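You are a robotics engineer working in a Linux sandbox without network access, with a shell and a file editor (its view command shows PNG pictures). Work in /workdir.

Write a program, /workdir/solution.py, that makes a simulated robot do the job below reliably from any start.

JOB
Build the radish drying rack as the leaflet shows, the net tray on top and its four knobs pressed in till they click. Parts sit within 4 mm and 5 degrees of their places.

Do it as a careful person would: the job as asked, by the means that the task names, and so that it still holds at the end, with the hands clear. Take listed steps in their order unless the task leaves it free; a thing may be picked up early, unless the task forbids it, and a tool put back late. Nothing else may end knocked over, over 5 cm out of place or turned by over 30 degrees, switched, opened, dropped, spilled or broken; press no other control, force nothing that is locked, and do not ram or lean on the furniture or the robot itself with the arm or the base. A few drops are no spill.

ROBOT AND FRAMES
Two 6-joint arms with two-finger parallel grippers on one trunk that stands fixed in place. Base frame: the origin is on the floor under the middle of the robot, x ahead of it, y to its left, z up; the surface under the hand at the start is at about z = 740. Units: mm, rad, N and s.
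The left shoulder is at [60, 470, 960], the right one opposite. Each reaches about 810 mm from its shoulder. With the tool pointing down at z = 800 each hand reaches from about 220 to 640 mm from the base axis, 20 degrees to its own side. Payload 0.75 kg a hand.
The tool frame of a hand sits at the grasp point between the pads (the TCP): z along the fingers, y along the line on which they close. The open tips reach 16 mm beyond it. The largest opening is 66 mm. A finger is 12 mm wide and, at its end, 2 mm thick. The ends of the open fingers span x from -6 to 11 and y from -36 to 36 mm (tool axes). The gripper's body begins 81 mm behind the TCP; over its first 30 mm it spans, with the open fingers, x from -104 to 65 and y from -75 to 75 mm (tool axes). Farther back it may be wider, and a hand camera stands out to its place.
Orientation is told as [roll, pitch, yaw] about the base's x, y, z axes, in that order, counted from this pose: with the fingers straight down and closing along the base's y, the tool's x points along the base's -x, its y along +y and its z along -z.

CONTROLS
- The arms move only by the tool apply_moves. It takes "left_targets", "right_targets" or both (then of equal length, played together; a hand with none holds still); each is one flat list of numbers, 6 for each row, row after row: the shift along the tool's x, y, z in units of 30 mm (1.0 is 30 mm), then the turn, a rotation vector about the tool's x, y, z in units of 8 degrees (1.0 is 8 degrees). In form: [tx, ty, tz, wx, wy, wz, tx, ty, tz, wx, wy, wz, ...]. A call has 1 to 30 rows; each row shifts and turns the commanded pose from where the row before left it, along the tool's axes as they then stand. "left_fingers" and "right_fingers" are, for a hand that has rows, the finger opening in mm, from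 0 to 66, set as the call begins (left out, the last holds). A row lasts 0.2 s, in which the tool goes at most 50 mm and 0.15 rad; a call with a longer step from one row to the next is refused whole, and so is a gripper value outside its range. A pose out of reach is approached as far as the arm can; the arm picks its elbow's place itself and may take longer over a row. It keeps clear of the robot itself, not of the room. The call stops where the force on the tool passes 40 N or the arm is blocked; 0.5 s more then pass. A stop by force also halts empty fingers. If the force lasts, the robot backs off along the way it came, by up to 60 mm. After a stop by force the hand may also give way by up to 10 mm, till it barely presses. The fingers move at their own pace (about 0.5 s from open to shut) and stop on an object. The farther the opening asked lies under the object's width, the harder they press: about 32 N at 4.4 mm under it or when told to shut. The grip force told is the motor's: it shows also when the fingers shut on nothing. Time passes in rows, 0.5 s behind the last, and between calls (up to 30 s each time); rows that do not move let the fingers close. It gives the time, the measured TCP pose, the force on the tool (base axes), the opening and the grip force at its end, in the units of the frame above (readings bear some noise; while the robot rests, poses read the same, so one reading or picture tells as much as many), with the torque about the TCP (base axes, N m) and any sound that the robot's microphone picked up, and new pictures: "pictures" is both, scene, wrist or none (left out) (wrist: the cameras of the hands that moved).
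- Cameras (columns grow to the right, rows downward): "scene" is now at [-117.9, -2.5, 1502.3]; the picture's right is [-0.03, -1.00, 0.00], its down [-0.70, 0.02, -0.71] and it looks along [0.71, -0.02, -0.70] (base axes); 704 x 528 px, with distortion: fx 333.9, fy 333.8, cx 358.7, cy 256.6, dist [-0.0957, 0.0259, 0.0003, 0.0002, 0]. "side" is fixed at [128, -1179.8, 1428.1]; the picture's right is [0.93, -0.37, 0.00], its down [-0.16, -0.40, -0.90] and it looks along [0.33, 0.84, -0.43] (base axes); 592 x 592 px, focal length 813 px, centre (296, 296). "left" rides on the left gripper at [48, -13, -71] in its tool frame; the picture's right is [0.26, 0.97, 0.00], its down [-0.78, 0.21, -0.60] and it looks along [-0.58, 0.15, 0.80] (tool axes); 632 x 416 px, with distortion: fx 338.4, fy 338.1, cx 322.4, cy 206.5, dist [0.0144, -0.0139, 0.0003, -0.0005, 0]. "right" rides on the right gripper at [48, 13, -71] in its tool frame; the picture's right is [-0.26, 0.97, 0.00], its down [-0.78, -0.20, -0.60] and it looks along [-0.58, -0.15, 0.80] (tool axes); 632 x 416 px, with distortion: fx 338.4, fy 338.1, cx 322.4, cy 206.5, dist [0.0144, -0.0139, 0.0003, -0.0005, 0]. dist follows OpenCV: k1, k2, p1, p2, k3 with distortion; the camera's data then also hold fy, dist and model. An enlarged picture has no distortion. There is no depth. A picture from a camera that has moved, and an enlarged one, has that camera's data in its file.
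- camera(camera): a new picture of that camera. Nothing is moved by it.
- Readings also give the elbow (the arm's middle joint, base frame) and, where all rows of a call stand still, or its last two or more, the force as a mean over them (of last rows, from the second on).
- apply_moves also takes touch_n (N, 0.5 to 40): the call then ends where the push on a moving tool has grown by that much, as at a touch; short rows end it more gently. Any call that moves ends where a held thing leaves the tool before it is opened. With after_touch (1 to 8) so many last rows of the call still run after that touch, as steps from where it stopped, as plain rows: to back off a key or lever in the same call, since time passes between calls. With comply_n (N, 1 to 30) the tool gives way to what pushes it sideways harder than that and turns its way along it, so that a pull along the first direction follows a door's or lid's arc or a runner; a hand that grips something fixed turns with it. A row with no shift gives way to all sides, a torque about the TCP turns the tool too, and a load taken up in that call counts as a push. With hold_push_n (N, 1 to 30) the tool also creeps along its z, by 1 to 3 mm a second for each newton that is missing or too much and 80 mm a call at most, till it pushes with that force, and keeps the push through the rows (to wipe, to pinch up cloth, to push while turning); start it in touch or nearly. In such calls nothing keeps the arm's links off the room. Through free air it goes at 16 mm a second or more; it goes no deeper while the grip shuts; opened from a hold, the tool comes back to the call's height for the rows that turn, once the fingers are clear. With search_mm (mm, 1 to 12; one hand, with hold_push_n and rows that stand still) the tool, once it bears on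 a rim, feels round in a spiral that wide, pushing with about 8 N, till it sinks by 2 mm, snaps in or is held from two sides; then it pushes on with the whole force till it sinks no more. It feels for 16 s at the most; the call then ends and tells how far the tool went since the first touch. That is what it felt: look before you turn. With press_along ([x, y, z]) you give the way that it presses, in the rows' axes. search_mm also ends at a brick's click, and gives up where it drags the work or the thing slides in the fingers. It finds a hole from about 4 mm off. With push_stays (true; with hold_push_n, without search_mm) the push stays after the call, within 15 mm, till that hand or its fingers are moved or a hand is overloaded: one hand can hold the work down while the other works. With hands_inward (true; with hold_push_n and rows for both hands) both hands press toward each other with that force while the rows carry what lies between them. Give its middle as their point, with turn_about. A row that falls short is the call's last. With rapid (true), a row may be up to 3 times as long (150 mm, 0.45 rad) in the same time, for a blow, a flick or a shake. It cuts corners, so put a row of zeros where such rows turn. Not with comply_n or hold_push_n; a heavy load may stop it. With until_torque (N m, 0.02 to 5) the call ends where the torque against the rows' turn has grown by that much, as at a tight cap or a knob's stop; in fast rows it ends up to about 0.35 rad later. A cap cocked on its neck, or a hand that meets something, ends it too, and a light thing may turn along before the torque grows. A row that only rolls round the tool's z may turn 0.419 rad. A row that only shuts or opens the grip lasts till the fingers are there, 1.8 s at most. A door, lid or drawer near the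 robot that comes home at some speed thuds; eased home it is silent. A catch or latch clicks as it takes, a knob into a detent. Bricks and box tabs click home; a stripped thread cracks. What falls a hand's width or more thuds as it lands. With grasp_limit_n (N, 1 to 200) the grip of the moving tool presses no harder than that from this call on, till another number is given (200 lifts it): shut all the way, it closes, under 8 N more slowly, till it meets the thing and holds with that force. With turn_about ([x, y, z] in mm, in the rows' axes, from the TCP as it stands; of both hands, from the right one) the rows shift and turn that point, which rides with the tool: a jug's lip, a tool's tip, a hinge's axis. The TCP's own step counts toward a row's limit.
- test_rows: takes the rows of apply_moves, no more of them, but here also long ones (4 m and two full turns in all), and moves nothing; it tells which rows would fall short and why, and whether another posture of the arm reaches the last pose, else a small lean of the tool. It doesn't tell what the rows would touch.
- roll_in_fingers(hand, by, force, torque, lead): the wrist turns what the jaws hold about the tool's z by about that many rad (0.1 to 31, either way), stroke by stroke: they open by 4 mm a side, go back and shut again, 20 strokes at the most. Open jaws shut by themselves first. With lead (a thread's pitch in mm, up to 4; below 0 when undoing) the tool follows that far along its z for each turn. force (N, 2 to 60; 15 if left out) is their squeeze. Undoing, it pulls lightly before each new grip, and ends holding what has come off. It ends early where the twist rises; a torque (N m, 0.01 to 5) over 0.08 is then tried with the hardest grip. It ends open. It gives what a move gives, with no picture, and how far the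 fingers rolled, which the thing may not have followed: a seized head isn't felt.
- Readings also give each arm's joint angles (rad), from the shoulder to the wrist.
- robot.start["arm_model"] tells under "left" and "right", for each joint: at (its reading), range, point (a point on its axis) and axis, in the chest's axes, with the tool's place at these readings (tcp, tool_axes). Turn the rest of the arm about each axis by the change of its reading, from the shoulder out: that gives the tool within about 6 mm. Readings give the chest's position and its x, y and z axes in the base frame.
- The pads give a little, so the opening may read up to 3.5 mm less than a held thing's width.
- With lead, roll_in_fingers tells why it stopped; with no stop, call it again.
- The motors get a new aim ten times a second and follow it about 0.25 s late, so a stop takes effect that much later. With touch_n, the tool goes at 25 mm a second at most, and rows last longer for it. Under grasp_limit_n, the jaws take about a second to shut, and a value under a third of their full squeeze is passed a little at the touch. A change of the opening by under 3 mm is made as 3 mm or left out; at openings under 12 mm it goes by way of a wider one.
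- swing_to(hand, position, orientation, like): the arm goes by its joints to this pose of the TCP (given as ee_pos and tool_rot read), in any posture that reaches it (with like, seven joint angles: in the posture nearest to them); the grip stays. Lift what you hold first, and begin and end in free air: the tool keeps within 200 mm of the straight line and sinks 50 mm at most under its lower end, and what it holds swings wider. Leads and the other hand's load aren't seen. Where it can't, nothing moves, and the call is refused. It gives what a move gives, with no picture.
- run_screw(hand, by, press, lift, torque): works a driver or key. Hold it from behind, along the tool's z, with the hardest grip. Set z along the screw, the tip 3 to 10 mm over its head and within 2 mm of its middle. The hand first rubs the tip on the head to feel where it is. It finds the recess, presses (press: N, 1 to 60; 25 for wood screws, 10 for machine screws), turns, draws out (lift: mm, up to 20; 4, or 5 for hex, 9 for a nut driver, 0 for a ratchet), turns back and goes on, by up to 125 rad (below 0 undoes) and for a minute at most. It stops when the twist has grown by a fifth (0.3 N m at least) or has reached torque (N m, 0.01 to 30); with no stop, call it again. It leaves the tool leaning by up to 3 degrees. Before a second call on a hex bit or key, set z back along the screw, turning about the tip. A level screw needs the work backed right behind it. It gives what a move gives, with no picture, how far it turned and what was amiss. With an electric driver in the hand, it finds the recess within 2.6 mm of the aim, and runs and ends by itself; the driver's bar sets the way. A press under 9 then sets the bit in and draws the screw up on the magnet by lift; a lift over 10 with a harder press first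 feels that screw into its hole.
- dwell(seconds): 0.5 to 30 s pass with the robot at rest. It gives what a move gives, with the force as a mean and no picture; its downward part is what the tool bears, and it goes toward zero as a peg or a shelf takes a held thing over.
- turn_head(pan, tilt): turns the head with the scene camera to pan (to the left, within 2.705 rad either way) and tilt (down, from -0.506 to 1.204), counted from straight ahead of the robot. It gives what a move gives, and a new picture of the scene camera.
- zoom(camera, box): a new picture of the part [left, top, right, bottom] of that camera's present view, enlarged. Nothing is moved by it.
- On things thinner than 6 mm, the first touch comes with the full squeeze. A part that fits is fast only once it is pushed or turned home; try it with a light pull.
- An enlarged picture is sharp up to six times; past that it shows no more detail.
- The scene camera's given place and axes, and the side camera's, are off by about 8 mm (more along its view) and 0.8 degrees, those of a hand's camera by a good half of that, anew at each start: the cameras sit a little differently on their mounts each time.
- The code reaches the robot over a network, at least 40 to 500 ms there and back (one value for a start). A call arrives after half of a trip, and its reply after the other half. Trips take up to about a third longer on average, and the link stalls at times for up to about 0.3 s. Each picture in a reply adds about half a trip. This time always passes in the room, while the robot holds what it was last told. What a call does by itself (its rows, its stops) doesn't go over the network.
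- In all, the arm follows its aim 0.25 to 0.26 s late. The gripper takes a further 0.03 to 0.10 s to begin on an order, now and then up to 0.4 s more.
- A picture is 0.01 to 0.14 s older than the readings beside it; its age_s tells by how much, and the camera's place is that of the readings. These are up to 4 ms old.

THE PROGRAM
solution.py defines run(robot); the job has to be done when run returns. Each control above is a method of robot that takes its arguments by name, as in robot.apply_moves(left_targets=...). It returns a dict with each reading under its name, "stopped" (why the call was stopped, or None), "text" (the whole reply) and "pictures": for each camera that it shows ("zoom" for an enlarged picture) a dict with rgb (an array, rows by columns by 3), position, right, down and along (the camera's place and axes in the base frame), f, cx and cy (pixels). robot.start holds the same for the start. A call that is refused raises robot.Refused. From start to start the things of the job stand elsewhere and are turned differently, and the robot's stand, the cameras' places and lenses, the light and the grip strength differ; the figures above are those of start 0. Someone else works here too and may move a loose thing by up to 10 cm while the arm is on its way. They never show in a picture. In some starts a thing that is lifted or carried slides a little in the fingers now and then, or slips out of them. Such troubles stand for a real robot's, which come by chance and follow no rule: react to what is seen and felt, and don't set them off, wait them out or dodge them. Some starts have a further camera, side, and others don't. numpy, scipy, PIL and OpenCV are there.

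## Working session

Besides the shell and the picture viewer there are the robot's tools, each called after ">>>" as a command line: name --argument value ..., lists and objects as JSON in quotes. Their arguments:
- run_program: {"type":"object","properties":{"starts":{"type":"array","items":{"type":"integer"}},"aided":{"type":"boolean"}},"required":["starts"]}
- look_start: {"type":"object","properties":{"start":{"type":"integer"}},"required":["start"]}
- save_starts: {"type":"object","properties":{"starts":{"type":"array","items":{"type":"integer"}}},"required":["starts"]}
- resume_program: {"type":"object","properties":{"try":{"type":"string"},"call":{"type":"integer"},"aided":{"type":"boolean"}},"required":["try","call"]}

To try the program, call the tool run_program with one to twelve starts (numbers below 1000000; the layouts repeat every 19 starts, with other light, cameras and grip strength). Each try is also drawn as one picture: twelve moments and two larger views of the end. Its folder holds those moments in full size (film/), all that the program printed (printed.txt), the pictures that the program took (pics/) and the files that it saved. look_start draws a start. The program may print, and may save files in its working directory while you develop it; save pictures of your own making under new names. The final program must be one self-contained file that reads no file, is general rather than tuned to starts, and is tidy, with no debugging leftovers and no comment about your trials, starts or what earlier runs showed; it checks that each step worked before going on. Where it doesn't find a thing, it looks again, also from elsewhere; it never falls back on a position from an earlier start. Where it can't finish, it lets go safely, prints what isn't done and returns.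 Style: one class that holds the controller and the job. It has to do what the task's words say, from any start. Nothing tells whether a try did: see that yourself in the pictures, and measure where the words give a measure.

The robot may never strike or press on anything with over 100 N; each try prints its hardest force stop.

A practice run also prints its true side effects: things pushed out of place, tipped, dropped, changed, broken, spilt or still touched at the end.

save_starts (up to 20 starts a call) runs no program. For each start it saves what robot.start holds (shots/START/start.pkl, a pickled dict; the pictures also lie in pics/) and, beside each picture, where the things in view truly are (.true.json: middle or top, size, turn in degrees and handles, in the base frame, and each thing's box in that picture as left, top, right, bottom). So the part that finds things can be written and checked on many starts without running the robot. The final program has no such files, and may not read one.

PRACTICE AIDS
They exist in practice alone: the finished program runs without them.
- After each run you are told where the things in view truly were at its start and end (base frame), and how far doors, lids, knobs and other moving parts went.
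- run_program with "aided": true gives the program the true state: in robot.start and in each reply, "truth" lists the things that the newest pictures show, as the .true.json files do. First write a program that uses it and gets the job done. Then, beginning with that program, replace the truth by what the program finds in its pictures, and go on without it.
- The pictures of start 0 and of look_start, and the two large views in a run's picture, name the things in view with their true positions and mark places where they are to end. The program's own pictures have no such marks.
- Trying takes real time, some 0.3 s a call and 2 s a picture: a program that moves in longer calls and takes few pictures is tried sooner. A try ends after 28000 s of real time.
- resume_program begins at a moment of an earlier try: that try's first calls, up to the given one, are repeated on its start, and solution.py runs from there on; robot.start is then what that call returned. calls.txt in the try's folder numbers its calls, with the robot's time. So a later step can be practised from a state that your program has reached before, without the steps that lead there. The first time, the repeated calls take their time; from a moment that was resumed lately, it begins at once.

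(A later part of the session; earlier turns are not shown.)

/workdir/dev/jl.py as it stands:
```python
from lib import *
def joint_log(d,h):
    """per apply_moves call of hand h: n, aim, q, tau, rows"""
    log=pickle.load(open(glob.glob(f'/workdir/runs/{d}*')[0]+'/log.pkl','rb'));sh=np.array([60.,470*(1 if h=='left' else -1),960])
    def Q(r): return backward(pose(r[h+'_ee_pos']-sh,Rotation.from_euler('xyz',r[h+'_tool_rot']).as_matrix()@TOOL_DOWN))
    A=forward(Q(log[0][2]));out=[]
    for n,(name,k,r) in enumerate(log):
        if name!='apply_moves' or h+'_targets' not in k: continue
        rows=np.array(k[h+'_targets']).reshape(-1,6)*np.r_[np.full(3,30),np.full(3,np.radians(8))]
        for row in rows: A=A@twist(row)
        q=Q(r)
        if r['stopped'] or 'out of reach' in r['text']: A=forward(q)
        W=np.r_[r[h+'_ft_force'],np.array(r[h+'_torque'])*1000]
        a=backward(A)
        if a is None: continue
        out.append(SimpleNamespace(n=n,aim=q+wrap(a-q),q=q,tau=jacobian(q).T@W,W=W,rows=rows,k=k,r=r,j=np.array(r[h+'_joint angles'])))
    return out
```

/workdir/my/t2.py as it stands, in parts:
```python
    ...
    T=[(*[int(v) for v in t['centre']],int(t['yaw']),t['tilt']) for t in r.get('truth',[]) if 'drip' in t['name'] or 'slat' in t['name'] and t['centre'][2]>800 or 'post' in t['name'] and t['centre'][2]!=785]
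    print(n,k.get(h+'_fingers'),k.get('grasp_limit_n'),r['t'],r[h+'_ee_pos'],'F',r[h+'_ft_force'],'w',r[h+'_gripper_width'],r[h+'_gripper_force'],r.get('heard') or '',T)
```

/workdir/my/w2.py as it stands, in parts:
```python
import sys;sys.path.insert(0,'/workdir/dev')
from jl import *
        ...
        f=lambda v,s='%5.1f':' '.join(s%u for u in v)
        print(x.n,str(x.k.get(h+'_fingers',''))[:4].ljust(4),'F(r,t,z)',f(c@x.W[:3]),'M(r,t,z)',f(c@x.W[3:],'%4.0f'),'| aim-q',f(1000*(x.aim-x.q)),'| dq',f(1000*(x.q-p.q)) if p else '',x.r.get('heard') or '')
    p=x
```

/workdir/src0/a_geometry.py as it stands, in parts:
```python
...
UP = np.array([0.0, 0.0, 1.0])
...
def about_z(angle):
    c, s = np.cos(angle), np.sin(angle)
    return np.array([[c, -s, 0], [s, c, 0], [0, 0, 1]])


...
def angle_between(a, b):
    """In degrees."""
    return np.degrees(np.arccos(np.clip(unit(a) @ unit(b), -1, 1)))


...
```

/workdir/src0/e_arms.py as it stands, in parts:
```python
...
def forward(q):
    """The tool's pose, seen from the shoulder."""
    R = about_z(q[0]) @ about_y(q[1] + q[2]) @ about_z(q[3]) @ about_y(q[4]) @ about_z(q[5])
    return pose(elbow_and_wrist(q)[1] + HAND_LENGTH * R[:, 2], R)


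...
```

```bash
cd /workdir && cat > my/w3.py <<'E'
import sys;sys.path.insert(0,'/workdir/dev')
from jl import *
f=lambda v,s='%5.1f':' '.join(s%u for u in v)
for D in sorted(sum([glob.glob(f'/workdir/runs/{a}*') for a in sys.argv[1:]],[])):
    d=D.split('/')[-1]
    for h in ('left','right'):
        L=joint_log(d,h)
        for i in range(4,len(L)-1):
            x,p=L[i],L[i-1]
            if x.k.get(h+'_fingers',0)>25 and 16<p.r[h+'_gripper_width']<19.5 and x.r[h+'_ee_pos'][2]>790:
                c=about_z(-x.q[0]);A,B=forward(p.q),forward(x.q)
                mv=[y for y in L[i-6:i] if np.abs(y.rows).max()>1e-6];j=L.index(mv[-1]) if 0 else [k for k in range(i-6,i) if np.abs(L[k].rows).max()>1e-6][-1]
                print(d[:3],d[9:],h[0],'%4d'%x.n,'z%4.0f'%x.r[h+'_ee_pos'][2],'tilt%3.0f'%angle_between(A[:3,2],-UP),'y.r %4.1f'%abs((c@A[:3,1])[0]),'spring',f(c@(B-A)[:3,3]),'F',f(c@p.W[:3]),'M',f(c@p.W[3:],'%4.0f'),'lastdq',f(1000*(L[j].q-L[j-1].q)[[1,2,4]],'%4.0f'),x.r.get('heard') or L[i+1].r.get('heard') or '')
E
python my/w3.py 043 044 055
```

```text
043 77 l  206 z 815 tilt 17 y.r  0.1 spring  -0.8   0.1  -0.7 F  -5.8  -0.5   2.4 M   27  105    0 lastdq    1   -1   -2 
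043 77 l  251 z 815 tilt 18 y.r  0.1 spring  -0.2  -0.1  -0.0 F  -3.7  -0.3   9.0 M   22  160   70 lastdq    0    1   -3 
043 77 l  450 z 905 tilt 26 y.r  0.2 spring   1.2  -0.2   0.4 F  -2.2   0.2   0.4 M   19   70  -40 lastdq    6    0   -3 
043 77 l  482 z 904 tilt 26 y.r  0.0 spring  -0.1   0.4  -0.0 F  -0.3   0.2   7.9 M  -21  168  -30 lastdq   -1    3   -4 
043 77 r  323 z 815 tilt 20 y.r  0.1 spring   0.4  -0.7   0.3 F  -1.4  -0.4   6.4 M   -1  194   20 lastdq    1   -0   -2 
043 77 r  357 z 815 tilt 17 y.r  0.1 spring  -0.1   0.7  -0.0 F  -1.5   0.2   7.8 M  -29  192  -10 lastdq   -1    6  -10 
043 77 r  516 z 904 tilt 26 y.r  0.2 spring  -0.8  -0.6  -0.4 F  -1.2  -0.5   5.8 M   -7  186  -40 lastdq    1    1   -2 
043 77 r  550 z 906 tilt 18 y.r  0.1 spring   0.6  -0.2   0.2 F  -1.0   0.3   7.7 M  -23  156    0 lastdq    0    1   -4 
043 78 l  170 z 810 tilt 15 y.r  0.1 spring  -0.9   0.1  -2.5 F   3.1  -1.5   4.6 M  -50  172  -20 lastdq   -0    2   -3 
043 78 l  204 z 812 tilt 15 y.r  0.3 spring  -0.5   0.2  -0.5 F   0.2   0.2   7.2 M  -15  205  -20 lastdq   -2   14  -24 
043 78 l  434 z 898 tilt 25 y.r  0.1 spring  -1.1  -1.7  -1.2 F   4.4   1.0   6.4 M  -15  121    0 lastdq   -1    3   -3 
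043 78 l  519 z 898 tilt 39 y.r  1.0 spring  -0.2  -0.3  -2.0 F  -2.9   0.2   4.1 M   56  122  -10 lastdq   -1    2   -1 
043 78 r  240 z 817 tilt 14 y.r  0.2 spring  -0.7  -0.3  -1.0 F   1.8   1.4   5.6 M   28  213    0 lastdq   -2    4   -7 
043 78 r  290 z 816 tilt 23 y.r  0.0 spring  -1.7  -0.1  -4.5 F  -2.2   0.1   7.7 M    0  233    0 lastdq    1   -0   -3 
043 78 r  556 z 910 tilt 21 y.r  0.0 spring   0.2   0.3  -0.0 F  -4.5   0.3   0.9 M  -46   72   10 lastdq    6   -4    3 
043 78 r  588 z 905 tilt 22 y.r  0.0 spring  -1.0   0.7  -1.4 F   0.0   0.0   6.6 M   -0  205  -30 lastdq    0    3   -7 
043 79 l  129 z 816 tilt 36 y.r  0.0 spring  -1.8  -0.0  -3.2 F   0.9   0.6   3.0 M  -39   58   10 lastdq    1   -2    2 
043 79 l  156 z 813 tilt 12 y.r  0.1 spring  -0.3  -0.5  -3.9 F  -6.1   0.9   8.1 M   41  210  -30 lastdq    0   -0    0 
043 79 l  331 z 905 tilt 36 y.r  0.0 spring  -1.0   0.1  -3.2 F   3.5   0.1   6.9 M  -33  122   20 lastdq   -1    7  -12 
043 79 l  365 z 908 tilt 20 y.r  0.1 spring   0.5  -0.3   0.3 F  -1.0  -1.0   8.1 M   91  171   10 lastdq    0    1   -4 
043 79 r  193 z 818 tilt 37 y.r  0.1 spring   0.6  -0.1  -0.0 F  -2.1   0.3   1.3 M  -12  127  -10 lastdq    2   -5   -3 
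043 79 r  226 z 813 tilt 19 y.r  0.0 spring  -2.1  -0.0  -2.1 F   5.5  -0.3   2.0 M   22    2  -10 lastdq   -1    1   -0 
043 79 r  419 z 907 tilt 45 y.r  0.1 spring  -0.1   0.5  -0.3 F   2.4  -0.2   4.2 M  -38   96   20 lastdq   -1    5  -10 
043 79 r  448 z 905 tilt 28 y.r  0.0 spring  -1.2  -0.0  -1.0 F   2.7   0.3   0.1 M  -24  -74    0 lastdq    0   -0    2 
044 80 l  132 z 809 tilt 16 y.r  0.1 spring  -1.5   0.7  -4.5 F  -3.1  -0.1   6.9 M   16  220  -10 lastdq    1   -0   -4 
044 80 l  167 z 810 tilt 18 y.r  0.1 spring  -1.1   0.5  -3.6 F  -0.8  -0.0   7.7 M  -18  198    0 lastdq    1    0   -5 thud
044 80 l  249 z 818 tilt 52 y.r  0.9 spring  -0.2   0.2  -0.3 F  -1.6  -0.4   0.9 M   26  -12   50 lastdq    1   -0    2 
044 80 l  320 z 813 tilt 21 y.r  0.1 spring  -1.3  -0.1  -0.7 F   1.0  -0.8   7.5 M  -46  150  -30 lastdq    0    9  -21 
044 80 l  592 z 905 tilt 15 y.r  0.1 spring  -0.3  -0.4  -0.3 F   4.9  -0.6   0.0 M   -4   58   10 lastdq   -0    9   -5 
044 80 r  387 z 819 tilt 20 y.r  0.2 spring  -0.4  -0.5  -0.4 F   2.0  -0.3   4.6 M   20  215  -30 lastdq   -1    3   -5 
044 80 r  452 z 815 tilt 23 y.r  0.5 spring  -0.3   0.4  -4.6 F  -2.3   0.6   7.8 M   -6  108  -20 lastdq    3    2   -7 
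044 80 r  627 z 908 tilt 36 y.r  0.0 spring  -1.6   0.0  -0.9 F   7.5  -0.4   3.9 M  -37   48  -10 lastdq   -7   14  -11 
044 80 r  662 z 908 tilt 38 y.r  0.1 spring  -1.7   1.9  -3.3 F   0.5  -1.0   6.8 M   -7  205  -40 lastdq    1    1   -4 
044 81 l  186 z 814 tilt 13 y.r  0.2 spring  -0.6  -0.1  -4.4 F  -5.1  -0.1   8.3 M  -43  210   20 lastdq    1   -1    0 
044 81 l  213 z 817 tilt 13 y.r  0.2 spring  -0.9  -0.0  -2.2 F  -1.9   0.2   9.1 M  -34  224  -50 lastdq    0   -1    0 
044 81 l  435 z 910 tilt 21 y.r  0.4 spring  -0.3   0.6  -0.7 F   1.7   0.2   4.3 M  -12  116  -30 lastdq   -2    4   -2 
044 81 l  513 z 909 tilt 23 y.r  0.0 spring  -0.8  -0.2  -2.0 F  -1.4  -0.3   7.7 M  -44  137   10 lastdq   -0    2  -12 thud, thud
044 81 r  264 z 813 tilt 17 y.r  0.1 spring  -0.0   0.1   0.0 F  -5.9  -0.4   2.6 M  -15   91  -10 lastdq    2   -3    0 
044 81 r  314 z 813 tilt 17 y.r  0.1 spring  -0.2   0.7  -0.1 F  -1.4  -0.8   6.8 M  -21  188  -20 lastdq    3    0   -5 
044 81 r  564 z 901 tilt 31 y.r  0.1 spring  -0.5  -0.0  -0.1 F  -7.0  -0.4  -0.8 M  -13  -18   10 lastdq    4   -3   -0 
044 81 r  596 z 904 tilt 16 y.r  0.1 spring   0.3   0.3   0.0 F   0.1   0.2   6.8 M   60  211   40 lastdq    1   -1    0 
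044 82 l  186 z 817 tilt 18 y.r  0.2 spring   0.3  -0.0  -0.3 F  -5.2   0.9   1.1 M  -29   94   20 lastdq    4   -4    0 
044 82 l  228 z 818 tilt 18 y.r  0.0 spring  -0.8  -0.2  -0.2 F  -0.4  -0.6  -0.8 M   -8  -58    0 lastdq    0   -0    0 
044 82 l  411 z 908 tilt 26 y.r  0.1 spring   0.9   0.0   1.9 F  -3.6  -0.6   0.2 M  -43  -12   10 lastdq   -0   -4   -1 
044 82 l  444 z 908 tilt 26 y.r  0.1 spring   0.1   1.6   0.3 F  -2.0   0.6   0.6 M    5  -56  -30 lastdq    2   -3    3 
044 82 r  260 z 813 tilt 19 y.r  0.2 spring  -2.0  -0.8  -2.7 F  -1.2  -0.5   9.5 M   11  188  -20 lastdq   -0    3  -12 
044 82 r  295 z 814 tilt 19 y.r  0.1 spring  -0.7   0.0  -1.8 F  -2.7   0.2  10.9 M  -62  248  -10 lastdq    1    0   -4 
044 82 r  495 z 905 tilt 17 y.r  0.7 spring  -1.1  -0.1  -1.5 F   2.3   1.4   3.5 M  103   34  -50 lastdq   -1    1   -2 
044 82 r  527 z 906 tilt 33 y.r  0.2 spring  -1.1  -0.7  -1.3 F  -0.8   1.6   6.3 M  -54  213  -70 lastdq   -1    2   -2 
044 83 l  138 z 817 tilt 18 y.r  0.2 spring  -0.2  -0.1  -0.1 F   1.8   1.0   2.6 M  -51  160    0 lastdq   -0    2   -2 
044 83 l  179 z 815 tilt 19 y.r  0.1 spring  -1.0   0.3  -2.5 F  -1.8   0.1   9.8 M  -56  170  -20 lastdq    0    1   -4 
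044 83 l  374 z 907 tilt 19 y.r  0.1 spring  -0.6   0.1  -0.2 F   3.5   0.1   2.6 M   -9   30   10 lastdq   -1    8   -9 
044 83 l  406 z 905 tilt 18 y.r  0.1 spring   0.1  -0.1  -3.1 F  -3.5   0.1   5.4 M  -47  163  -10 lastdq    0   -0   -1 
044 83 r  258 z 816 tilt 17 y.r  0.4 spring  -0.0   0.3   0.0 F   2.6   0.6   6.4 M   86  163    0 lastdq    3    9  -11 
044 83 r  292 z 816 tilt 16 y.r  0.0 spring   0.0  -0.0  -0.1 F  -6.0  -0.2   5.2 M   54  133  -10 lastdq    0   -0    0 
044 83 r  442 z 905 tilt 24 y.r  0.1 spring   0.1   0.0   0.2 F   0.1   0.0   5.3 M  -13  176   10 lastdq    0    3   -4 
044 83 r  472 z 906 tilt 17 y.r  0.0 spring   0.1  -0.0   0.1 F  -4.8  -1.0   7.2 M   34  183   40 lastdq    2   -3    0 thud, thud
044 84 l  133 z 812 tilt 17 y.r  0.1 spring  -0.6   0.4  -4.4 F  -3.3   0.3   7.9 M   80  214  -20 lastdq   -0    1   -3 
044 84 l  179 z 813 tilt 18 y.r  0.0 spring  -0.6   0.0  -3.6 F  -6.1   0.1   8.6 M   42  210  -30 lastdq    1   -2   -0 
044 84 l  331 z 900 tilt 18 y.r  0.1 spring  -1.3   0.4  -6.1 F  -1.5   0.5   5.7 M   38  165  -20 lastdq    1   -1   -2 
044 84 l  362 z 903 tilt 17 y.r  0.0 spring  -0.8   0.1  -3.0 F  -2.1  -0.2   6.7 M  -61   53  -10 lastdq   -0    1   -4 
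044 84 r  215 z 818 tilt 19 y.r  0.1 spring  -0.6  -0.0   0.1 F  -1.9  -0.8   6.4 M   17  177   10 lastdq    0   -1    0 
044 84 r  261 z 819 tilt 21 y.r  0.1 spring  -0.2   0.5   0.0 F  -2.5  -0.6   7.5 M  -57  168  -50 lastdq    1    0   -5 
044 84 r  422 z 909 tilt 19 y.r  0.0 spring  -1.4   0.1   0.2 F   6.4   0.0   4.9 M   52  171   20 lastdq   -1    2   -2 
044 84 r  452 z 908 tilt 36 y.r  0.2 spring   0.1  -1.0   0.3 F  -1.8   0.2   4.9 M   -3  166  -20 lastdq    1    2   -7 
044 85 l  255 z 815 tilt 15 y.r  0.1 spring  -1.9   0.2  -1.5 F   1.7   0.1   5.9 M   91  169   10 lastdq   -1    2   -4 
044 85 l  341 z 816 tilt 21 y.r  1.0 spring   0.7   0.2  -2.5 F  -2.5   0.6   6.9 M   85  157  -30 lastdq    0    0   -1 
044 85 l  557 z 902 tilt 15 y.r  0.1 spring  -1.0  -0.3  -2.1 F   3.6  -1.4   5.1 M  -62  127  -20 lastdq   -0    1   -1 
044 85 l  586 z 901 tilt 15 y.r  0.0 spring  -0.3  -0.1  -3.3 F   0.4   0.8   8.1 M  -14  206   10 lastdq   -0    3   -8 
044 85 r  419 z 811 tilt 22 y.r  0.1 spring  -1.6  -0.2  -2.7 F   0.3  -0.1   6.5 M  -79  141   30 lastdq    0    6  -11 
044 85 r  480 z 808 tilt 20 y.r  0.1 spring  -2.0   0.7  -4.9 F  -2.4  -0.7   9.8 M -116  151  -30 lastdq    1    0   -4 
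044 85 r  652 z 898 tilt 16 y.r  0.2 spring  -1.9  -0.6  -4.7 F   3.8   0.7   6.1 M   34  116   30 lastdq   -5   10  -11 
044 85 r  685 z 902 tilt 16 y.r  0.1 spring  -1.9  -0.1  -2.0 F   0.9   0.1   5.4 M    9  113   30 lastdq   -1    3   -1 
044 86 l  222 z 815 tilt 17 y.r  0.1 spring  -0.3   0.2   0.1 F   5.5  -0.1   2.5 M  -19   23  -10 lastdq   -3    5   -5 
044 86 l  277 z 816 tilt 19 y.r  1.0 spring  -0.1  -0.1  -0.1 F  -2.0   1.1   6.3 M   17  148  -70 lastdq    1    1   -5 
044 86 l  601 z 814 tilt 18 y.r  0.1 spring  -0.0  -0.1   0.0 F   1.8  -0.0   5.2 M  -57  148  -20 lastdq   -1    2   -3 
044 86 l  638 z 814 tilt 25 y.r  0.1 spring   0.1  -1.1   0.0 F  -4.6   0.7   6.8 M    3  256    0 lastdq    0    1   -4 
044 86 r  339 z 808 tilt 20 y.r  0.5 spring  -1.1   0.1  -4.7 F  -4.1  -0.5   5.0 M   61  200   40 lastdq    1   -2    1 
044 86 r  440 z 813 tilt 17 y.r  0.9 spring  -0.5   0.2  -0.9 F   0.3  -0.5  10.7 M  -77  142    0 lastdq   -1    6   -9 
044 86 r  696 z 814 tilt 18 y.r  0.2 spring   0.1   0.3   0.2 F  -1.4  -0.1   0.6 M   -6  -94   10 lastdq    1   -2    1 
044 86 r  749 z 816 tilt 20 y.r  0.7 spring   0.5   0.5  -1.2 F  -3.3  -0.4   4.8 M   54  193  -50 lastdq    1   -1    0 
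044 87 l  257 z 814 tilt 17 y.r  0.2 spring  -1.9   0.4  -0.8 F   5.8   0.6   2.5 M   12  -55   40 lastdq   -2    5   -6 
044 87 l  431 z 906 tilt 34 y.r  0.0 spring  -0.3  -0.9  -0.6 F   3.9   0.1   4.8 M   41   57    0 lastdq   -0    3   -8 
044 87 l  462 z 902 tilt 17 y.r  0.2 spring   0.1   0.7  -3.3 F  -4.1   0.2   3.4 M   19   83  -30 lastdq    1   -2   -4 thud, thud, thud
044 87 r  223 z 814 tilt 26 y.r  0.0 spring  -0.6  -0.1  -0.1 F  -4.8  -0.5   5.2 M  -15  113   20 lastdq    1   -2    1 
044 87 r  293 z 817 tilt  9 y.r  0.2 spring  -0.1   0.0   0.1 F  -0.1   0.7   8.8 M   91  156   10 lastdq   -0    5  -10 
044 87 r  344 z 816 tilt  9 y.r  0.1 spring   0.1  -0.4   0.0 F  -1.6  -0.0   7.3 M   68  161    0 lastdq    1    3   -6 
044 87 r  509 z 906 tilt 25 y.r  0.1 spring   0.0   0.0   0.0 F   4.2   0.7   2.8 M  -16   85   10 lastdq   -1   10  -10 
044 87 r  547 z 906 tilt 17 y.r  0.1 spring   0.2  -0.7  -0.1 F   0.8  -0.3   7.7 M  -23  155  -30 lastdq   -0    3   -6 
055 83 r    7 z 906 tilt 16 y.r  0.0 spring  -0.3  -0.1  -0.9 F   2.1  -0.1  -0.4 M  -14    0    0 lastdq    1   -1   -1 
055 83 r   35 z 906 tilt 15 y.r  0.0 spring   0.2  -0.5   0.1 F  -2.1  -0.3  -0.6 M   -4 -113   30 lastdq    0    0    0 
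055 83 r   55 z 908 tilt 15 y.r  0.0 spring  -0.2   0.1  -0.0 F   2.8   0.0   0.8 M   16   42   40 lastdq    0    6   -6 
055 83 r   70 z 907 tilt 15 y.r  0.0 spring   0.1  -0.0  -0.0 F  -4.7   0.1   1.3 M   14   -1    0 lastdq    8  -16   14 thud, thud
055 83 r   96 z 910 tilt 15 y.r  0.0 spring   1.7   0.2   0.7 F  -2.4  -0.0  -0.5 M  -25  -77  -30 lastdq    1   -3    2 
055 83 r  113 z 905 tilt 15 y.r  0.0 spring   0.0   0.0   0.0 F   0.8  -0.9   4.0 M   33   98  -10 lastdq    0    1   -1 
055 83 r  136 z 904 tilt 14 y.r  0.0 spring  -1.6  -0.1  -1.3 F   2.9   0.2   0.0 M  -19 -112   10 lastdq   -0    2   -2 
055 83 r  157 z 903 tilt 15 y.r  0.0 spring  -0.7   0.8  -2.0 F   0.4   0.6   1.3 M   18   98    0 lastdq   -0    3   -5 
055 83 r  173 z 905 tilt 15 y.r  0.0 spring  -0.8  -0.2  -2.9 F   0.4   0.6   1.0 M   25   77  -10 lastdq    1    2   -2 
```

```bash
cd /workdir && ls runs/055*/fit_* | head -20; python - <<'E'
import cv2,numpy as np,glob
a=cv2.imread(glob.glob('/workdir/runs/055*/fit_0062*')[0]);b=cv2.imread(sorted(glob.glob('/workdir/runs/044_start84/fit_01[12]*'))[-1])
cv2.imwrite('/workdir/my/a.png',np.vstack([a,b]))
E
cat src/c_vision.py | sed -n 1,243p
```

```text
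runs/055_start83/fit_0009_slatted_tray.jpg
runs/055_start83/fit_0019_slatted_tray.jpg
runs/055_start83/fit_0045_slatted_tray.jpg
runs/055_start83/fit_0062_slatted_tray.jpg
runs/055_start83/fit_0072_slatted_tray.jpg
runs/055_start83/fit_0081_slatted_tray.jpg
runs/055_start83/fit_0105_slatted_tray.jpg
runs/055_start83/fit_0127_slatted_tray.jpg
runs/055_start83/fit_0146_slatted_tray.jpg
runs/055_start83/fit_0167_slatted_tray.jpg
runs/055_start83/fit_0181_slatted_tray.jpg
# ---------------------------------------------------------------- pictures

TINT = np.array([[1 / 6, 1 / 6, 1 / 6], [1, -1, 0], [0, 1, -1]], np.float32)


def tint(rgb):
    """Log brightness and two log colour ratios: steps in these hardly depend on the light."""
    return np.log(np.asarray(rgb, np.float32) + 8) @ TINT.T


def make_view(picture, camera):
    """A picture without distortion, with its lens, taken from the node camera."""
    f, cx, cy = picture["f"], picture["cx"] - 0.5, picture["cy"] - 0.5
    rgb = np.ascontiguousarray(picture["rgb"])
    lens = np.array([[f, 0, cx], [0, f, cy], [0, 0, 1]])
    if picture.get("dist") is not None:
        raw = np.array([[f, 0, cx], [0, picture.get("fy", f), cy], [0, 0, 1]])
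        rgb = cv2.undistort(rgb, raw, np.asarray(picture["dist"], float), None, lens)
    rgb = cv2.GaussianBlur(rgb.astype(np.float32), (0, 0), 0.6)
    return SimpleNamespace(rgb=rgb, f=f, centre=np.array([cx, cy]), camera=camera,
                           size=np.array(rgb.shape[1::-1]))


def stitch(tiles):
    """One picture from enlarged pictures of the same camera."""
    f = max(tile["f"] for tile in tiles)
    spans = [(np.array([(0, 0), tile["rgb"].shape[1::-1]]) - (tile["cx"], tile["cy"])) * f / tile["f"] for tile in tiles]
    low, high = np.min(spans, (0, 1)), np.max(spans, (0, 1))
    size = (high - low).astype(int)
    rgb = np.zeros((size[1], size[0], 3), np.uint8)
    for tile, (corner, _) in zip(tiles, spans):
        scale = f / tile["f"]
        warp = np.c_[scale * np.eye(2), corner - low + (scale - 1) / 2]
        cv2.warpAffine(np.ascontiguousarray(tile["rgb"]), warp, tuple(size), rgb, borderMode=cv2.BORDER_TRANSPARENT)
    return {"rgb": rgb, "f": f, "cx": -low[0], "cy": -low[1]}


def camera_pose(picture):
    axes = np.column_stack([picture["right"], picture["down"], picture["along"]])
    return pose(picture["position"], Rotation.from_matrix(axes).as_matrix())


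def project(view, points):
    """Pixels of points in the base frame; what lies behind the camera falls far outside."""
    local = carry(inverse(world(view.camera)), points)
    pixels = view.centre + view.f * local[..., :2] / np.maximum(local[..., 2:], 1e-3)
    return np.where(local[..., 2:] > 5, pixels, -1e4)


def sight_rays(view, pixels):
    local = np.c_[(pixels - view.centre) / view.f, np.ones(len(pixels))]
    return unit(local @ world(view.camera)[:3, :3].T)


def inside(view, pixels, margin=3):
    return np.all((pixels > margin) & (pixels < view.size - 1 - margin), axis=-1)


def sample(image, pixels):
    """Values of an image at a two-dimensional array of pixels."""
    return cv2.remap(image, pixels.astype(np.float32), None, cv2.INTER_LINEAR,
                     borderMode=cv2.BORDER_REPLICATE)


def visible_edges(view, things, wanted, pitch=6):
    """For each wanted thing, the edge points that should show in a view and the step across each."""
    eye = place_of(view.camera)
    found = []
    for thing in wanted:
        T = world(thing)
        points, tangents = outline(thing.shape, carry(inverse(T), eye), pitch / view.f)
        pixels = project(view, carry(T, points))
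        keep = inside(view, pixels)
        if keep.any():
            along = unit(project(view, carry(T, (points + 0.1 * tangents)[keep])) - pixels[keep])
            found.append((thing, points[keep], pixels[keep], along[:, ::-1] * (1, -1),
                          np.linalg.norm(carry(T, points[keep]) - eye, axis=1)))
    if not found:
        return []
    pixels, across, distance = (np.concatenate([f[k] for f in found]) for k in (2, 3, 4))
    clear = cast(things, eye, sight_rays(view, pixels))[0] > distance - 1.0
    rays = sight_rays(view, np.concatenate([pixels[clear] + k * across[clear] for k in (-1.6, 1.6, -0.4, 0.4)]))
    reach, material, normal, owner = cast(things, eye, rays)
    material[(owner < 0) & (np.abs(eye + reach[:, None] * rays)[:, :2].max(1) > 900)] = ROOM
    looks = tint(COLOURS[material] * (0.62 + 0.38 * normal[:, 2:].clip(0, 1))).reshape(4, -1, 3)
    steps = np.zeros((len(pixels), 3), np.float32)
    step = looks[1] - looks[0]
    alone = np.linalg.norm(looks[3] - looks[2] - step, axis=1) < 0.1 + 0.25 * np.linalg.norm(step, axis=1)
    plain = (material.reshape(4, -1)[0] == BAMBOO) & (material.reshape(4, -1)[1] == BAMBOO)
    steps[clear] = step * (alone & ~plain)[:, None]
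    groups, first = [], 0
    for thing, points, _, normals, _ in found:
        step = steps[first:first + len(points)]
        first += len(points)
        keep = np.linalg.norm(step, axis=1) > 0.16
        trust = np.ones_like(step)  # where the colours differ clearly, brightness counts little
        trust[:, 0] = np.interp(np.linalg.norm(step[:, 1:], axis=1), (0.25, 0.45), (1, 0.2))
        if keep.any():
            groups.append(SimpleNamespace(view=view, thing=thing, points=points[keep], across=normals[keep],
                                          step=(step * trust)[keep], trust=trust[keep, None]))
    return groups


def edge_pixels(group):
    return project(group.view, carry(world(group.thing), group.points))


def find_edges(group, reach):
    """Looks across each edge for its step, up to reach pixels off; sets where, and how surely."""
    pixels, count = edge_pixels(group), len(group.points)
    offsets = np.arange(-reach - 3, reach + 4)
    along = group.across[:, None, ::-1] * (1, -1)
    line = pixels[:, None] + offsets[:, None] * group.across[:, None]
    profile = sum(sample(group.view.rgb, line + k * along) for k in (-1.5, 0, 1.5)) / 3
    looks, size = tint(profile), np.linalg.norm(group.step, axis=1)[:, None]
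    change = group.trust * (looks[:, 4:] + looks[:, 3:-1] - looks[:, 1:-3] - looks[:, :-4]) / 2
    match = np.einsum("nsc,nc->ns", change, group.step) / size
    score = match * (match / np.maximum(np.linalg.norm(change, axis=2), 1e-6)).clip(0) ** 2 / size
    peak = (score[:, 1:-1] >= score[:, :-2]) & (score[:, 1:-1] >= score[:, 2:])
    score = np.minimum(score[:, 1:-1] * peak, 0.7) / 0.7
    best = (score * (1 - 0.5 * np.abs(offsets[3:-3]) / (reach + 1))).argmax(1)
    every = np.arange(count)
    window = profile[every[:, None], best[:, None] + np.arange(7)]
    slope = np.einsum("nsc,nc->ns", np.diff(window, axis=1), window[:, 5] - window[:, 1])
    slope = (slope - 0.3 * slope[:, 1:5].max(1, keepdims=True)).clip(0) * (0, 1, 1, 1, 1, 0)
    offset = offsets[best + 3] + slope @ (np.arange(6) - 2.5) / np.maximum(slope.sum(1), 1e-6)
    group.found = pixels + offset[:, None] * group.across
    group.weight = np.where(score[every, best] > 0.25, score[every, best], 0) * inside(group.view, group.found)


def edge_motion(group, nodes):
    """How the edge pixels move with a small twist of each node: points x 2 x 6 per node."""
    camera = world(group.view.camera)
    points = carry(world(group.thing), group.points)
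    x, y, z = carry(inverse(camera), points).T
    lens = np.stack([np.c_[1 / z, 0 * z, -x / z ** 2], np.c_[0 * z, 1 / z, -y / z ** 2]], 1)
    lens = group.view.f * lens @ camera[:3, :3].T
    motion = np.zeros((len(points), 2, 6 * len(nodes)))
    for k, node in enumerate(nodes):
        sign = (node in lineage(group.thing)) - (node in lineage(group.view.camera))
        if sign:
            T = world(node)
            shift = sign * lens @ T[:3, :3]
            motion[:, :, 6 * k:6 * k + 3] = shift
            motion[:, :, 6 * k + 3:6 * k + 6] = np.cross(carry(inverse(T), points)[:, None], shift)
    return motion


def edge_gaps(group):
    return np.einsum("nc,nc->n", group.found - edge_pixels(group), group.across)


def likely_steps(groups, nodes, sigma, count=3):
    """Searches the nodes' doubt for the twists that lay the most edges on steps in the pictures."""
    skip = max(1, sum(len(g.points) for g in groups) // 250)
    motion = np.concatenate([edge_motion(g, nodes)[::skip] for g in groups]) * sigma
    _, strength, ways = np.linalg.svd(motion.reshape(-1, len(sigma)), full_matrices=False)
    strength = strength[:3] / np.sqrt(len(motion))
    if strength[0] < 2:
        return [np.zeros(len(sigma))]
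    cell = max(2.5, (np.prod(np.maximum(5 * strength, 2.5)) / 6000) ** (1 / 3))
    axes = [np.arange(-int(2.6 * s / cell), int(2.6 * s / cell) + 1) * cell / max(s, 1e-6) for s in strength]
    grid = np.array(list(itertools.product(*axes)))
    grid = grid[np.linalg.norm(grid, axis=1) < 3.0]
    shifts = np.einsum("nck,gk->ngc", motion @ ways[:3].T, grid)
    score, first, blurred = np.zeros(len(grid)), 0, {}
    for g in groups:
        if id(g.view) not in blurred:
            blurred[id(g.view)] = tint(cv2.GaussianBlur(g.view.rgb, (0, 0), cell / 2.5))
        pixels, step, across = edge_pixels(g)[::skip], g.step[::skip], g.across[::skip, None]
        at = pixels[:, None] + shifts[first:first + len(pixels)]
        first += len(pixels)
        looks = blurred[id(g.view)]
        change = g.trust[::skip] * (sample(looks, at + cell * across) - sample(looks, at - cell * across))
        size = np.linalg.norm(step, axis=1)[:, None]
        match = np.einsum("ngc,nc->ng", change, step) / size
        score += ((match / np.maximum(0.6 * size, np.linalg.norm(change, axis=2))).clip(0) ** 2).sum(0)
    score *= 1 - 0.02 * (grid ** 2).sum(1)
    steps = []
    while len(steps) < count and score.max() > 0:
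        best = score.argmax()
        steps.append(grid[best] @ ways[:3] * sigma)
        apart = np.linalg.norm((grid - grid[best]) * strength, axis=1) > 3 * cell
        score = score * apart * (score > 0.75 * score[best])
    return steps or [np.zeros(len(sigma))]


def refine(groups, nodes, priors, sigma, reaches):
    """Draws the nodes' poses onto the edges found, with ever shorter reach."""
    information = np.eye(len(sigma))
    for reach in reaches:
        for group in groups:
            find_edges(group, reach)
        slopes = np.concatenate([np.einsum("nck,nc->nk", edge_motion(g, nodes), g.across) for g in groups])
        slopes *= sigma
        sure = np.concatenate([g.weight for g in groups])
        gaps = np.concatenate([edge_gaps(g) for g in groups])
        off = np.concatenate([untwist(inverse(prior) @ n.T) for n, prior in zip(nodes, priors)]) / sigma
        step = np.zeros(len(sigma))
        for scale in (0.6, 0.4, 0.3, 0.3):
            weight = sure / (1 + ((gaps - slopes @ step) / (scale * reach)) ** 2) ** 2 / (1 + reach / 2) ** 2
            information = slopes.T @ (weight[:, None] * slopes) + np.eye(len(sigma))
            step = np.linalg.solve(information, slopes.T @ (weight * gaps) - off)
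        for k, node in enumerate(nodes):
            node.T = node.T @ twist((step * sigma)[6 * k:6 * k + 6])
    return np.sqrt(np.diag(np.linalg.inv(information))) * sigma


def agreement(groups, things=None, within=1.3):
    """The share of these things' (or all) edge points that lie on edges found, and their number."""
    good = [(g.weight > 0) & (np.abs(edge_gaps(g)) < within) for g in groups if things is None or g.thing in things]
    good = np.concatenate(good + [np.zeros(0, bool)])
    return (good.mean() if len(good) else 0.0), len(good)


def fit(views, things, free, wanted=None, search=True):
    """Moves the free nodes, pairs of node and spread, till the wanted things lie on the pictures.

    Gives the edges with what was found for them, and the doubt that is left for each node.
    """
    nodes, sigma = [node for node, _ in free], np.concatenate([s for _, s in free])
    priors = [node.T for node in nodes]

    def edges(pitch):
        return [g for v in views for g in visible_edges(v, things, things if wanted is None else wanted, pitch)]

    groups = edges(10)
    if not groups:
        return [], sigma.reshape(-1, 6)
    results = []
    for step in likely_steps(groups, nodes, sigma) if search else [0 * sigma]:
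        for k, node in enumerate(nodes):
            node.T = priors[k] @ twist(step[6 * k:6 * k + 6])
        refine(groups, nodes, priors, sigma, (10, 7, 4, 3))
        results.append((agreement(groups)[0], [node.T for node in nodes]))
    for node, T in zip(nodes, max(results, key=lambda result: result[0])[1]):
        node.T = T
    groups = edges(6)
    if not groups:
        return [], sigma.reshape(-1, 6)
    return groups, refine(groups, nodes, priors, sigma, (5, 3, 2, 2)).reshape(-1, 6)
```

View /workdir/my/a.png

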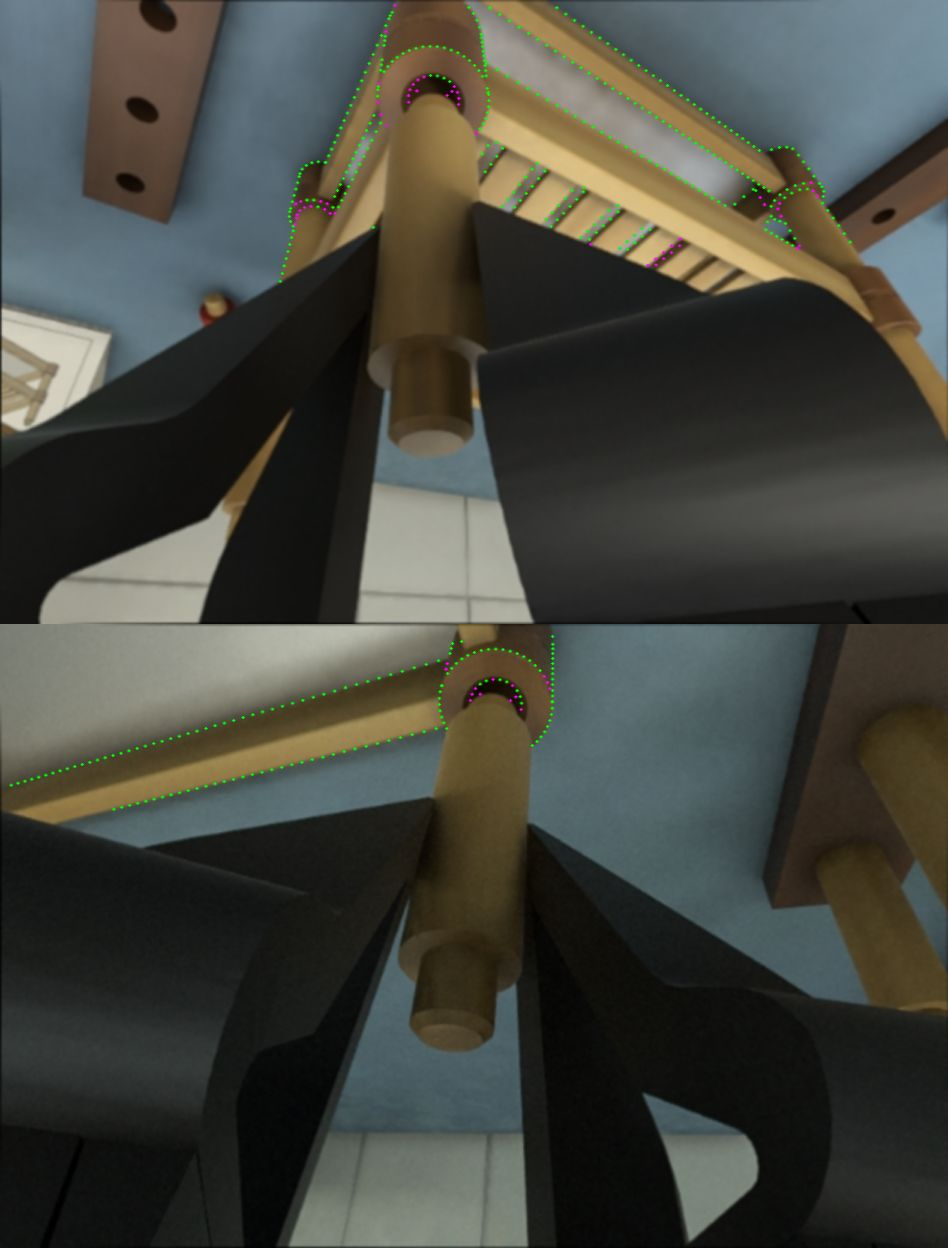

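```bash
cd /workdir && cat src/f_room.py src/g_plans.py; cat dev/sub.py
```

```text
# ---------------------------------------------------------------- room to move

SAFE_GAP = 25.0
PLATFORM = np.array([(x, y, z) for y in range(-700, 701, 14)
                     for x, z in ((190, 790), (190, 820), (190, 850), (160, 850), (130, 850), (100, 850))], float)


def obstacles(things, fence):
    """Points that the arms keep clear of."""
    return np.concatenate([PLATFORM, fence, skins(things)])


def fence_round(cells):
    """Points that wall in these cells of the plan, as far as they lie at the back of the table."""
    rim = PLAN[cells & grown(~cells, CELL) & (PLAN[..., 0] > 600)][::3]
    return np.concatenate([np.c_[rim, np.full(len(rim), TABLE_Z + height)] for height in range(10, 280, 24)])


def clearance(arm, q, points, width, load=None, low=False):
    """The least gap between the arm at q, with its load, and the points or the table; if low, the tips may near that."""
    T = hand_pose(arm, q)
    solids = [(solid, T) for solid in HAND_BODY]
    for side, finger in zip((-1, 1), arm.fingers):
        solids += [(solid, T @ pose((0, side * width / 2, 0))) for solid in finger.shape.solids]
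    gaps = [carry(P, edges)[..., 2].min() - TABLE_Z for (_, edges, _), P in solids]
    if low:
        gaps[len(HAND_BODY):] = [13 + 3.3 * gap for gap in gaps[len(HAND_BODY):]]
    if load is not None:
        solids.append((BOXES[load.kind], T @ load.T))
        gaps.append(carry(T @ load.T, SKINS[load.kind])[:, 2].min() - TABLE_Z)
    elbow, wrist = arm.shoulder + elbow_and_wrist(q)
    along = ((points - elbow) @ (wrist - elbow) / FOREARM ** 2).clip(0, 1)
    gaps.append(np.linalg.norm(points - elbow - np.outer(along, wrist - elbow), axis=1).min() - 45)
    points = points[np.linalg.norm(points - T[:3, 3], axis=1) < 280]
    if len(points):
        for (planes, _, _), P in solids:
            normals = planes[:, :3] @ P[:3, :3].T
            gaps.append((normals @ points.T + (planes[:, 3] - normals @ P[:3, 3])[:, None]).max(0).min())
    return min(gaps)


def raised(arm, q, level, pull):
    """The joints for the same hand, lifted to a level and drawn toward the shoulder, further if need be."""
    T = hand_pose(arm, q)
    inward = unit((arm.shoulder - T[:3, 3]) * (1, 1, 0))
    for more in range(0, 200, 30):
        found = joints_for(arm, shifted(T, max(0, level - T[2, 3]) * UP + (pull + more) * inward))
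        if found is not None:
            return found
    return q


def route(arm, goal, points):
    """A path of joint vectors to goal, as low and direct as the points allow; None if all would touch."""
    def gap(q):
        return clearance(arm, q, points, arm.width, arm.held)

    ends = [(hand_pose(arm, q)[:3, 3], gap(q)) for q in (arm.q, goal)]
    low = min(place[2] for place, _ in ends)
    detours = sorted(itertools.product(range(0, 361, 40), (0, 70, 140)), key=lambda d: d[0] + 1.3 * d[1])
    best, best_lack = None, 0.7 * SAFE_GAP
    for lift, pull in detours:
        stops = [arm.q] + [raised(arm, q, low + lift, pull) for q in (arm.q, goal)] + [goal]
        lack = 0.0
        for q in (q for a, b in zip(stops, stops[1:]) for q in joint_line(a, b, 22, eased=False)):
            place = hand_pose(arm, q)[:3, 3]
            wanted = min([SAFE_GAP] + [free + 0.2 * np.linalg.norm(place - end) - 3 for end, free in ends])
            found = gap(q)
            lack = max(lack, SAFE_GAP * (wanted - found) / max(wanted, 4.0))
            if lack >= best_lack:
                break
        if lack < best_lack:
            best, best_lack = stops, lack
        if lack <= 0:
            break
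    if best is None:
        return None
    return [q for a, b in zip(best, best[1:]) if np.abs(a - b).max() > 1e-4 for q in joint_line(a, b)] + [goal]


# ---------------------------------------------------------------- grips and plans

BACK_OFF, HOVER = 45.0, 24.0
SPINS = [pose(turn=about_z(angle)) for angle in np.radians(np.arange(0, 360, 15))]
TCP, FINGERTIP = np.zeros(3), np.array([6, 0, 16.2])
FAIR_COST = 5.0
DICE = np.random.default_rng(0)


def alike(kind, T):
    """The poses in which a part looks as it does at T."""
    return [T @ spin for spin in (SPINS[::12] if kind in TRAYS else SPINS)]


def pinch(place, heading, tilt, room):
    """The hand that pinches at place and reaches no farther than room below it; tilt in degrees."""
    R = leaning(heading, tilt)
    corner = max(-R[2, 0] * (x - 1.5) for x in (-5, 9))
    return pose(place, R) @ pose((-1.5, 0, -max(2.0, 16.2 + (room - corner) / R[2, 2])))


def opening_for(load):
    """How wide the fingers open round a load that has its pose in the hand."""
    if load.kind in TRAYS:
        return 28.0
    return min(66.0, 2 * np.abs(carry(load.T, SKINS[load.kind])[:, 1]).max() + (19 if load.kind == "post" else 13))


def grasps(thing, makeshift):
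    """Ways to take a thing where it is: for each, its cost and the hand poses that give the same hold.

    Makeshift ways pinch a knob askew; they serve only to lay it elsewhere.
    """
    T, kind = world(thing), thing.kind
    if kind in TRAYS:
        walls = [((x, 68 * s, WALL_TOP), 0, (x / 40) ** 2) for s in (-1, 1) for x in (0, -30, 30, -60, 60)]
        walls += [((110 * s, y, WALL_TOP), np.pi / 2, 0.6 + (y / 40) ** 2) for s in (-1, 1) for y in (0, -30, 30)]
        return [(cost + abs(tilt) / 40, [T @ pinch(place, heading + flip, tilt, WALL_TOP - FLOOR_TOP - 3)])
                for place, heading, cost in walls for flip in (0, np.pi) for tilt in (0, 12, -12, 24, -24, 36, -33, 44)]
    if is_lying(thing):
        ways = [(0, 9.5 if kind == "knob" else 36, tilt) for tilt in (-38, -33, -25, -12, 0, 12, 25, 33, 39, 45, 50, 54)]
        if kind == "knob" and makeshift:
            ways += [(skew, 9.5 if abs(skew) < 60 else 3.7, tilt)
                     for skew in range(-75, 91, 15) if skew for tilt in (0, 25, 39, 45, 50)]
        return [(FAIR_COST * (skew != 0),
                 [pinch(carry(T, middle * UP), bearing(T[:, 2]) + np.radians(skew) + flip, tilt, WIDTHS[kind] / 2 - 2.2)])
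                for skew, middle, tilt in ways for flip in (0, np.pi)]
    height = 9.5 if kind == "knob" else 42
    T = T if T[2, 2] > 0 else T @ pose(KNOB_HEAD * UP, TOOL_DOWN)
    return [(abs(tilt - 20) / 40, [T @ spin @ pinch(height * UP, 0, tilt, height - 2.2) for spin in SPINS])
            for tilt in (0, 10, 18, 26, 34, 42, 50, -20, -35)]


def posture_cost(q):
    room = np.minimum(q - JOINT_LOW, JOINT_HIGH - q)
    return (0.06 / (room + 0.04)).sum() + 0.3 * abs(q[3]) + 0.05 * abs(q[5])


def best_station(arm, poses, points, load, whim=0.0):
    """Of the hand poses for taking or leaving a load, the cheapest that can be come to and left: (cost, pose).

    With some whim it is not always the same one.
    """
    reachable, opening = [], opening_for(load) if load else 0
    for T in poses:
        if T[2, 2] > 0.25 or np.linalg.norm(T[:3, 3] - arm.shoulder) > 800:
            continue
        joints = []
        for P in (T, shifted(T, HOVER * UP), T @ pose(-BACK_OFF * UP)):
            joints.append(joints_for(arm, P, 0.035))
            if joints[-1] is None:
                break
        else:
            strain = max(0.0, (shoulder_load(joints[0], load) - EASY_LOAD) / 700) ** 2
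            glare = 4 * max(0.0, (T @ arm.camera.T)[2, 2] + 0.25)  # a camera that looks upward sees little
            reachable.append((max(map(posture_cost, joints)) + strain + glare + whim * DICE.random(), T, joints))
    best = (np.inf, None)
    for cost, T, (at, above, behind) in sorted(reachable, key=lambda r: r[0]):
        if cost >= best[0]:
            break
        gap = clearance(arm, at, points, opening, low=True)
        if gap > 3:
            gap = min(gap, clearance(arm, behind, points, opening), clearance(arm, above, points, opening) + 3)
        if gap > 3:
            best = min(best, (cost + max(0.0, 12 / gap - 0.6), T), key=lambda b: b[0])
    return best


def best_leaving(arm, kind, hold, goal, points, whim=0.0):
    """The cheapest hand pose for leaving a part at goal, given its pose in the hand: (cost, pose)."""
    return best_station(arm, [T @ inverse(hold) for T in alike(kind, goal)], points, part(kind, hold), whim)


def takings(arms, thing, points, makeshift=False):
    """The ways to take a thing that are open among these points, each with cost, arm and hold; the cheapest first."""
    holders = [arm for arm in arms if arm.held is thing]
    ways = [SimpleNamespace(cost=0.0, thing=thing, arm=arm, hold=thing.T) for arm in holders]
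    for (cost, poses), arm in itertools.product([] if holders else grasps(thing, makeshift), arms):
        more, T = best_station(arm, poses, points, part(thing.kind, inverse(poses[0]) @ world(thing)))
        if T is not None:
            ways.append(SimpleNamespace(cost=cost + more, thing=thing, arm=arm, hold=inverse(T) @ world(thing)))
    return sorted(ways, key=lambda way: way.cost)


def best_move(ways, goal, points, whim=0.0):
    """Of the ways to take a thing, the cheapest for leaving it at goal; with some whim, not always the same one."""
    best = SimpleNamespace(cost=np.inf)
    for way in ways:
        cost = way.cost + whim * DICE.random()
        if cost < best.cost:
            cost += best_leaving(way.arm, way.thing.kind, way.hold, goal, points)[0]
        if cost < best.cost:
            best = SimpleNamespace(**vars(way) | {"cost": cost})
    return best


def gap_around(T, points):
    """How far the points stay, seen from above, from a tray at T."""
    beyond = np.abs(carry(inverse(T), points)[:, :2]) - SHAPES[TRAYS[0]].high[:2]
    return np.linalg.norm(beyond.clip(0), axis=1).min(initial=1000)


def sweep(start, goal, step):
    """The poses of a tray that slides from start to goal by the shorter turn, step mm apart at its corners."""
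    turn = wrap(2 * (bearing(goal[:, 0]) - bearing(start[:, 0]))) / 2
    shift = goal[:3, 3] - start[:3, 3]
    count = int((np.linalg.norm(shift) + 130 * abs(turn)) / step) + 2
    return [pose(start[:3, 3] + share * shift, about_z(share * turn) @ start[:3, :3]) for share in np.linspace(0, 1, count)]


def in_the_way(poses, points, gap):
    """Whether a tray that goes through these poses comes nearer to the points than gap, and than it starts."""
    gaps = [gap_around(T, points) for T in poses]
    return min(gaps) < min(gap, gaps[0] - 0.5) or gaps[-1] < gap


def best_slide(ways, goal, points):
    """Of the ways to take a tray, the cheapest for sliding it to goal."""
    best = SimpleNamespace(cost=np.inf)
    for way in ways:
        cost = way.cost
        for T in sweep(world(way.thing), goal, 50)[:0:-1]:
            if cost < best.cost:
                more = best_station(way.arm, [T @ inverse(way.hold)], points, part(way.thing.kind, way.hold))[0]
                cost = max(cost, way.cost + more)
        if cost < best.cost:
            best = SimpleNamespace(**vars(way) | {"cost": cost})
    return best


def site_cost(arms, T, points):
    """How awkward it is to build the rack at T among these points."""
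    corners, gap = carry(T, CORNERS), gap_around(T, points)
    reach = np.min([np.linalg.norm((corners - arm.shoulder)[:, :2], axis=1) for arm in arms], axis=0).max()
    if gap < 8 or reach > 690:
        return np.inf
    return max(0, reach - 590) / 25 + max(0, 390 - corners[:, 0].min()) / 30 + max(0, 70 / gap - 1.5)


def building_costs(arms, T, ways, points):
    """The costs of bringing each tray, given the ways to take it, and each knob to a rack at T."""
    built = rack(T, len(TRAYS))
    for kind in TRAYS[::-1]:
        level = built.index(of_kind(built, kind)[0])
        if kind in ways:
            bring = best_move if level else best_slide
            yield bring(ways[kind], world(built[level]), np.r_[points, skins(built[:level])]).cost
    hold = inverse(pinch(9.5 * UP, 0, 65, 9))
    for corner in CORNERS:
        goal = world(built[-1]) @ pose(corner)
        yield min(best_leaving(arm, "knob", hold, goal, np.r_[points, skins(built)])[0] for arm in arms)


def same_stand(A, B):
    """Whether trays at these poses stand alike."""
    return np.abs(np.sort(carry(A, CORNERS), 0) - np.sort(carry(B, CORNERS), 0)).max() < 15


def ordered_corners(tray):
    """A tray's corners, the two on the left first and of each two the far one first."""
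    corners = sorted(CORNERS, key=lambda corner: -carry(world(tray), corner)[1])
    return [corner for two in (corners[:2], corners[2:]) for corner in sorted(two, key=lambda c: -carry(world(tray), c)[0])]


def sub(f,a,b):
    f='/workdir/'+f;s=open(f).read();assert s.count(a)==1,(f,a,s.count(a));open(f,'w').write(s.replace(a,b))
```

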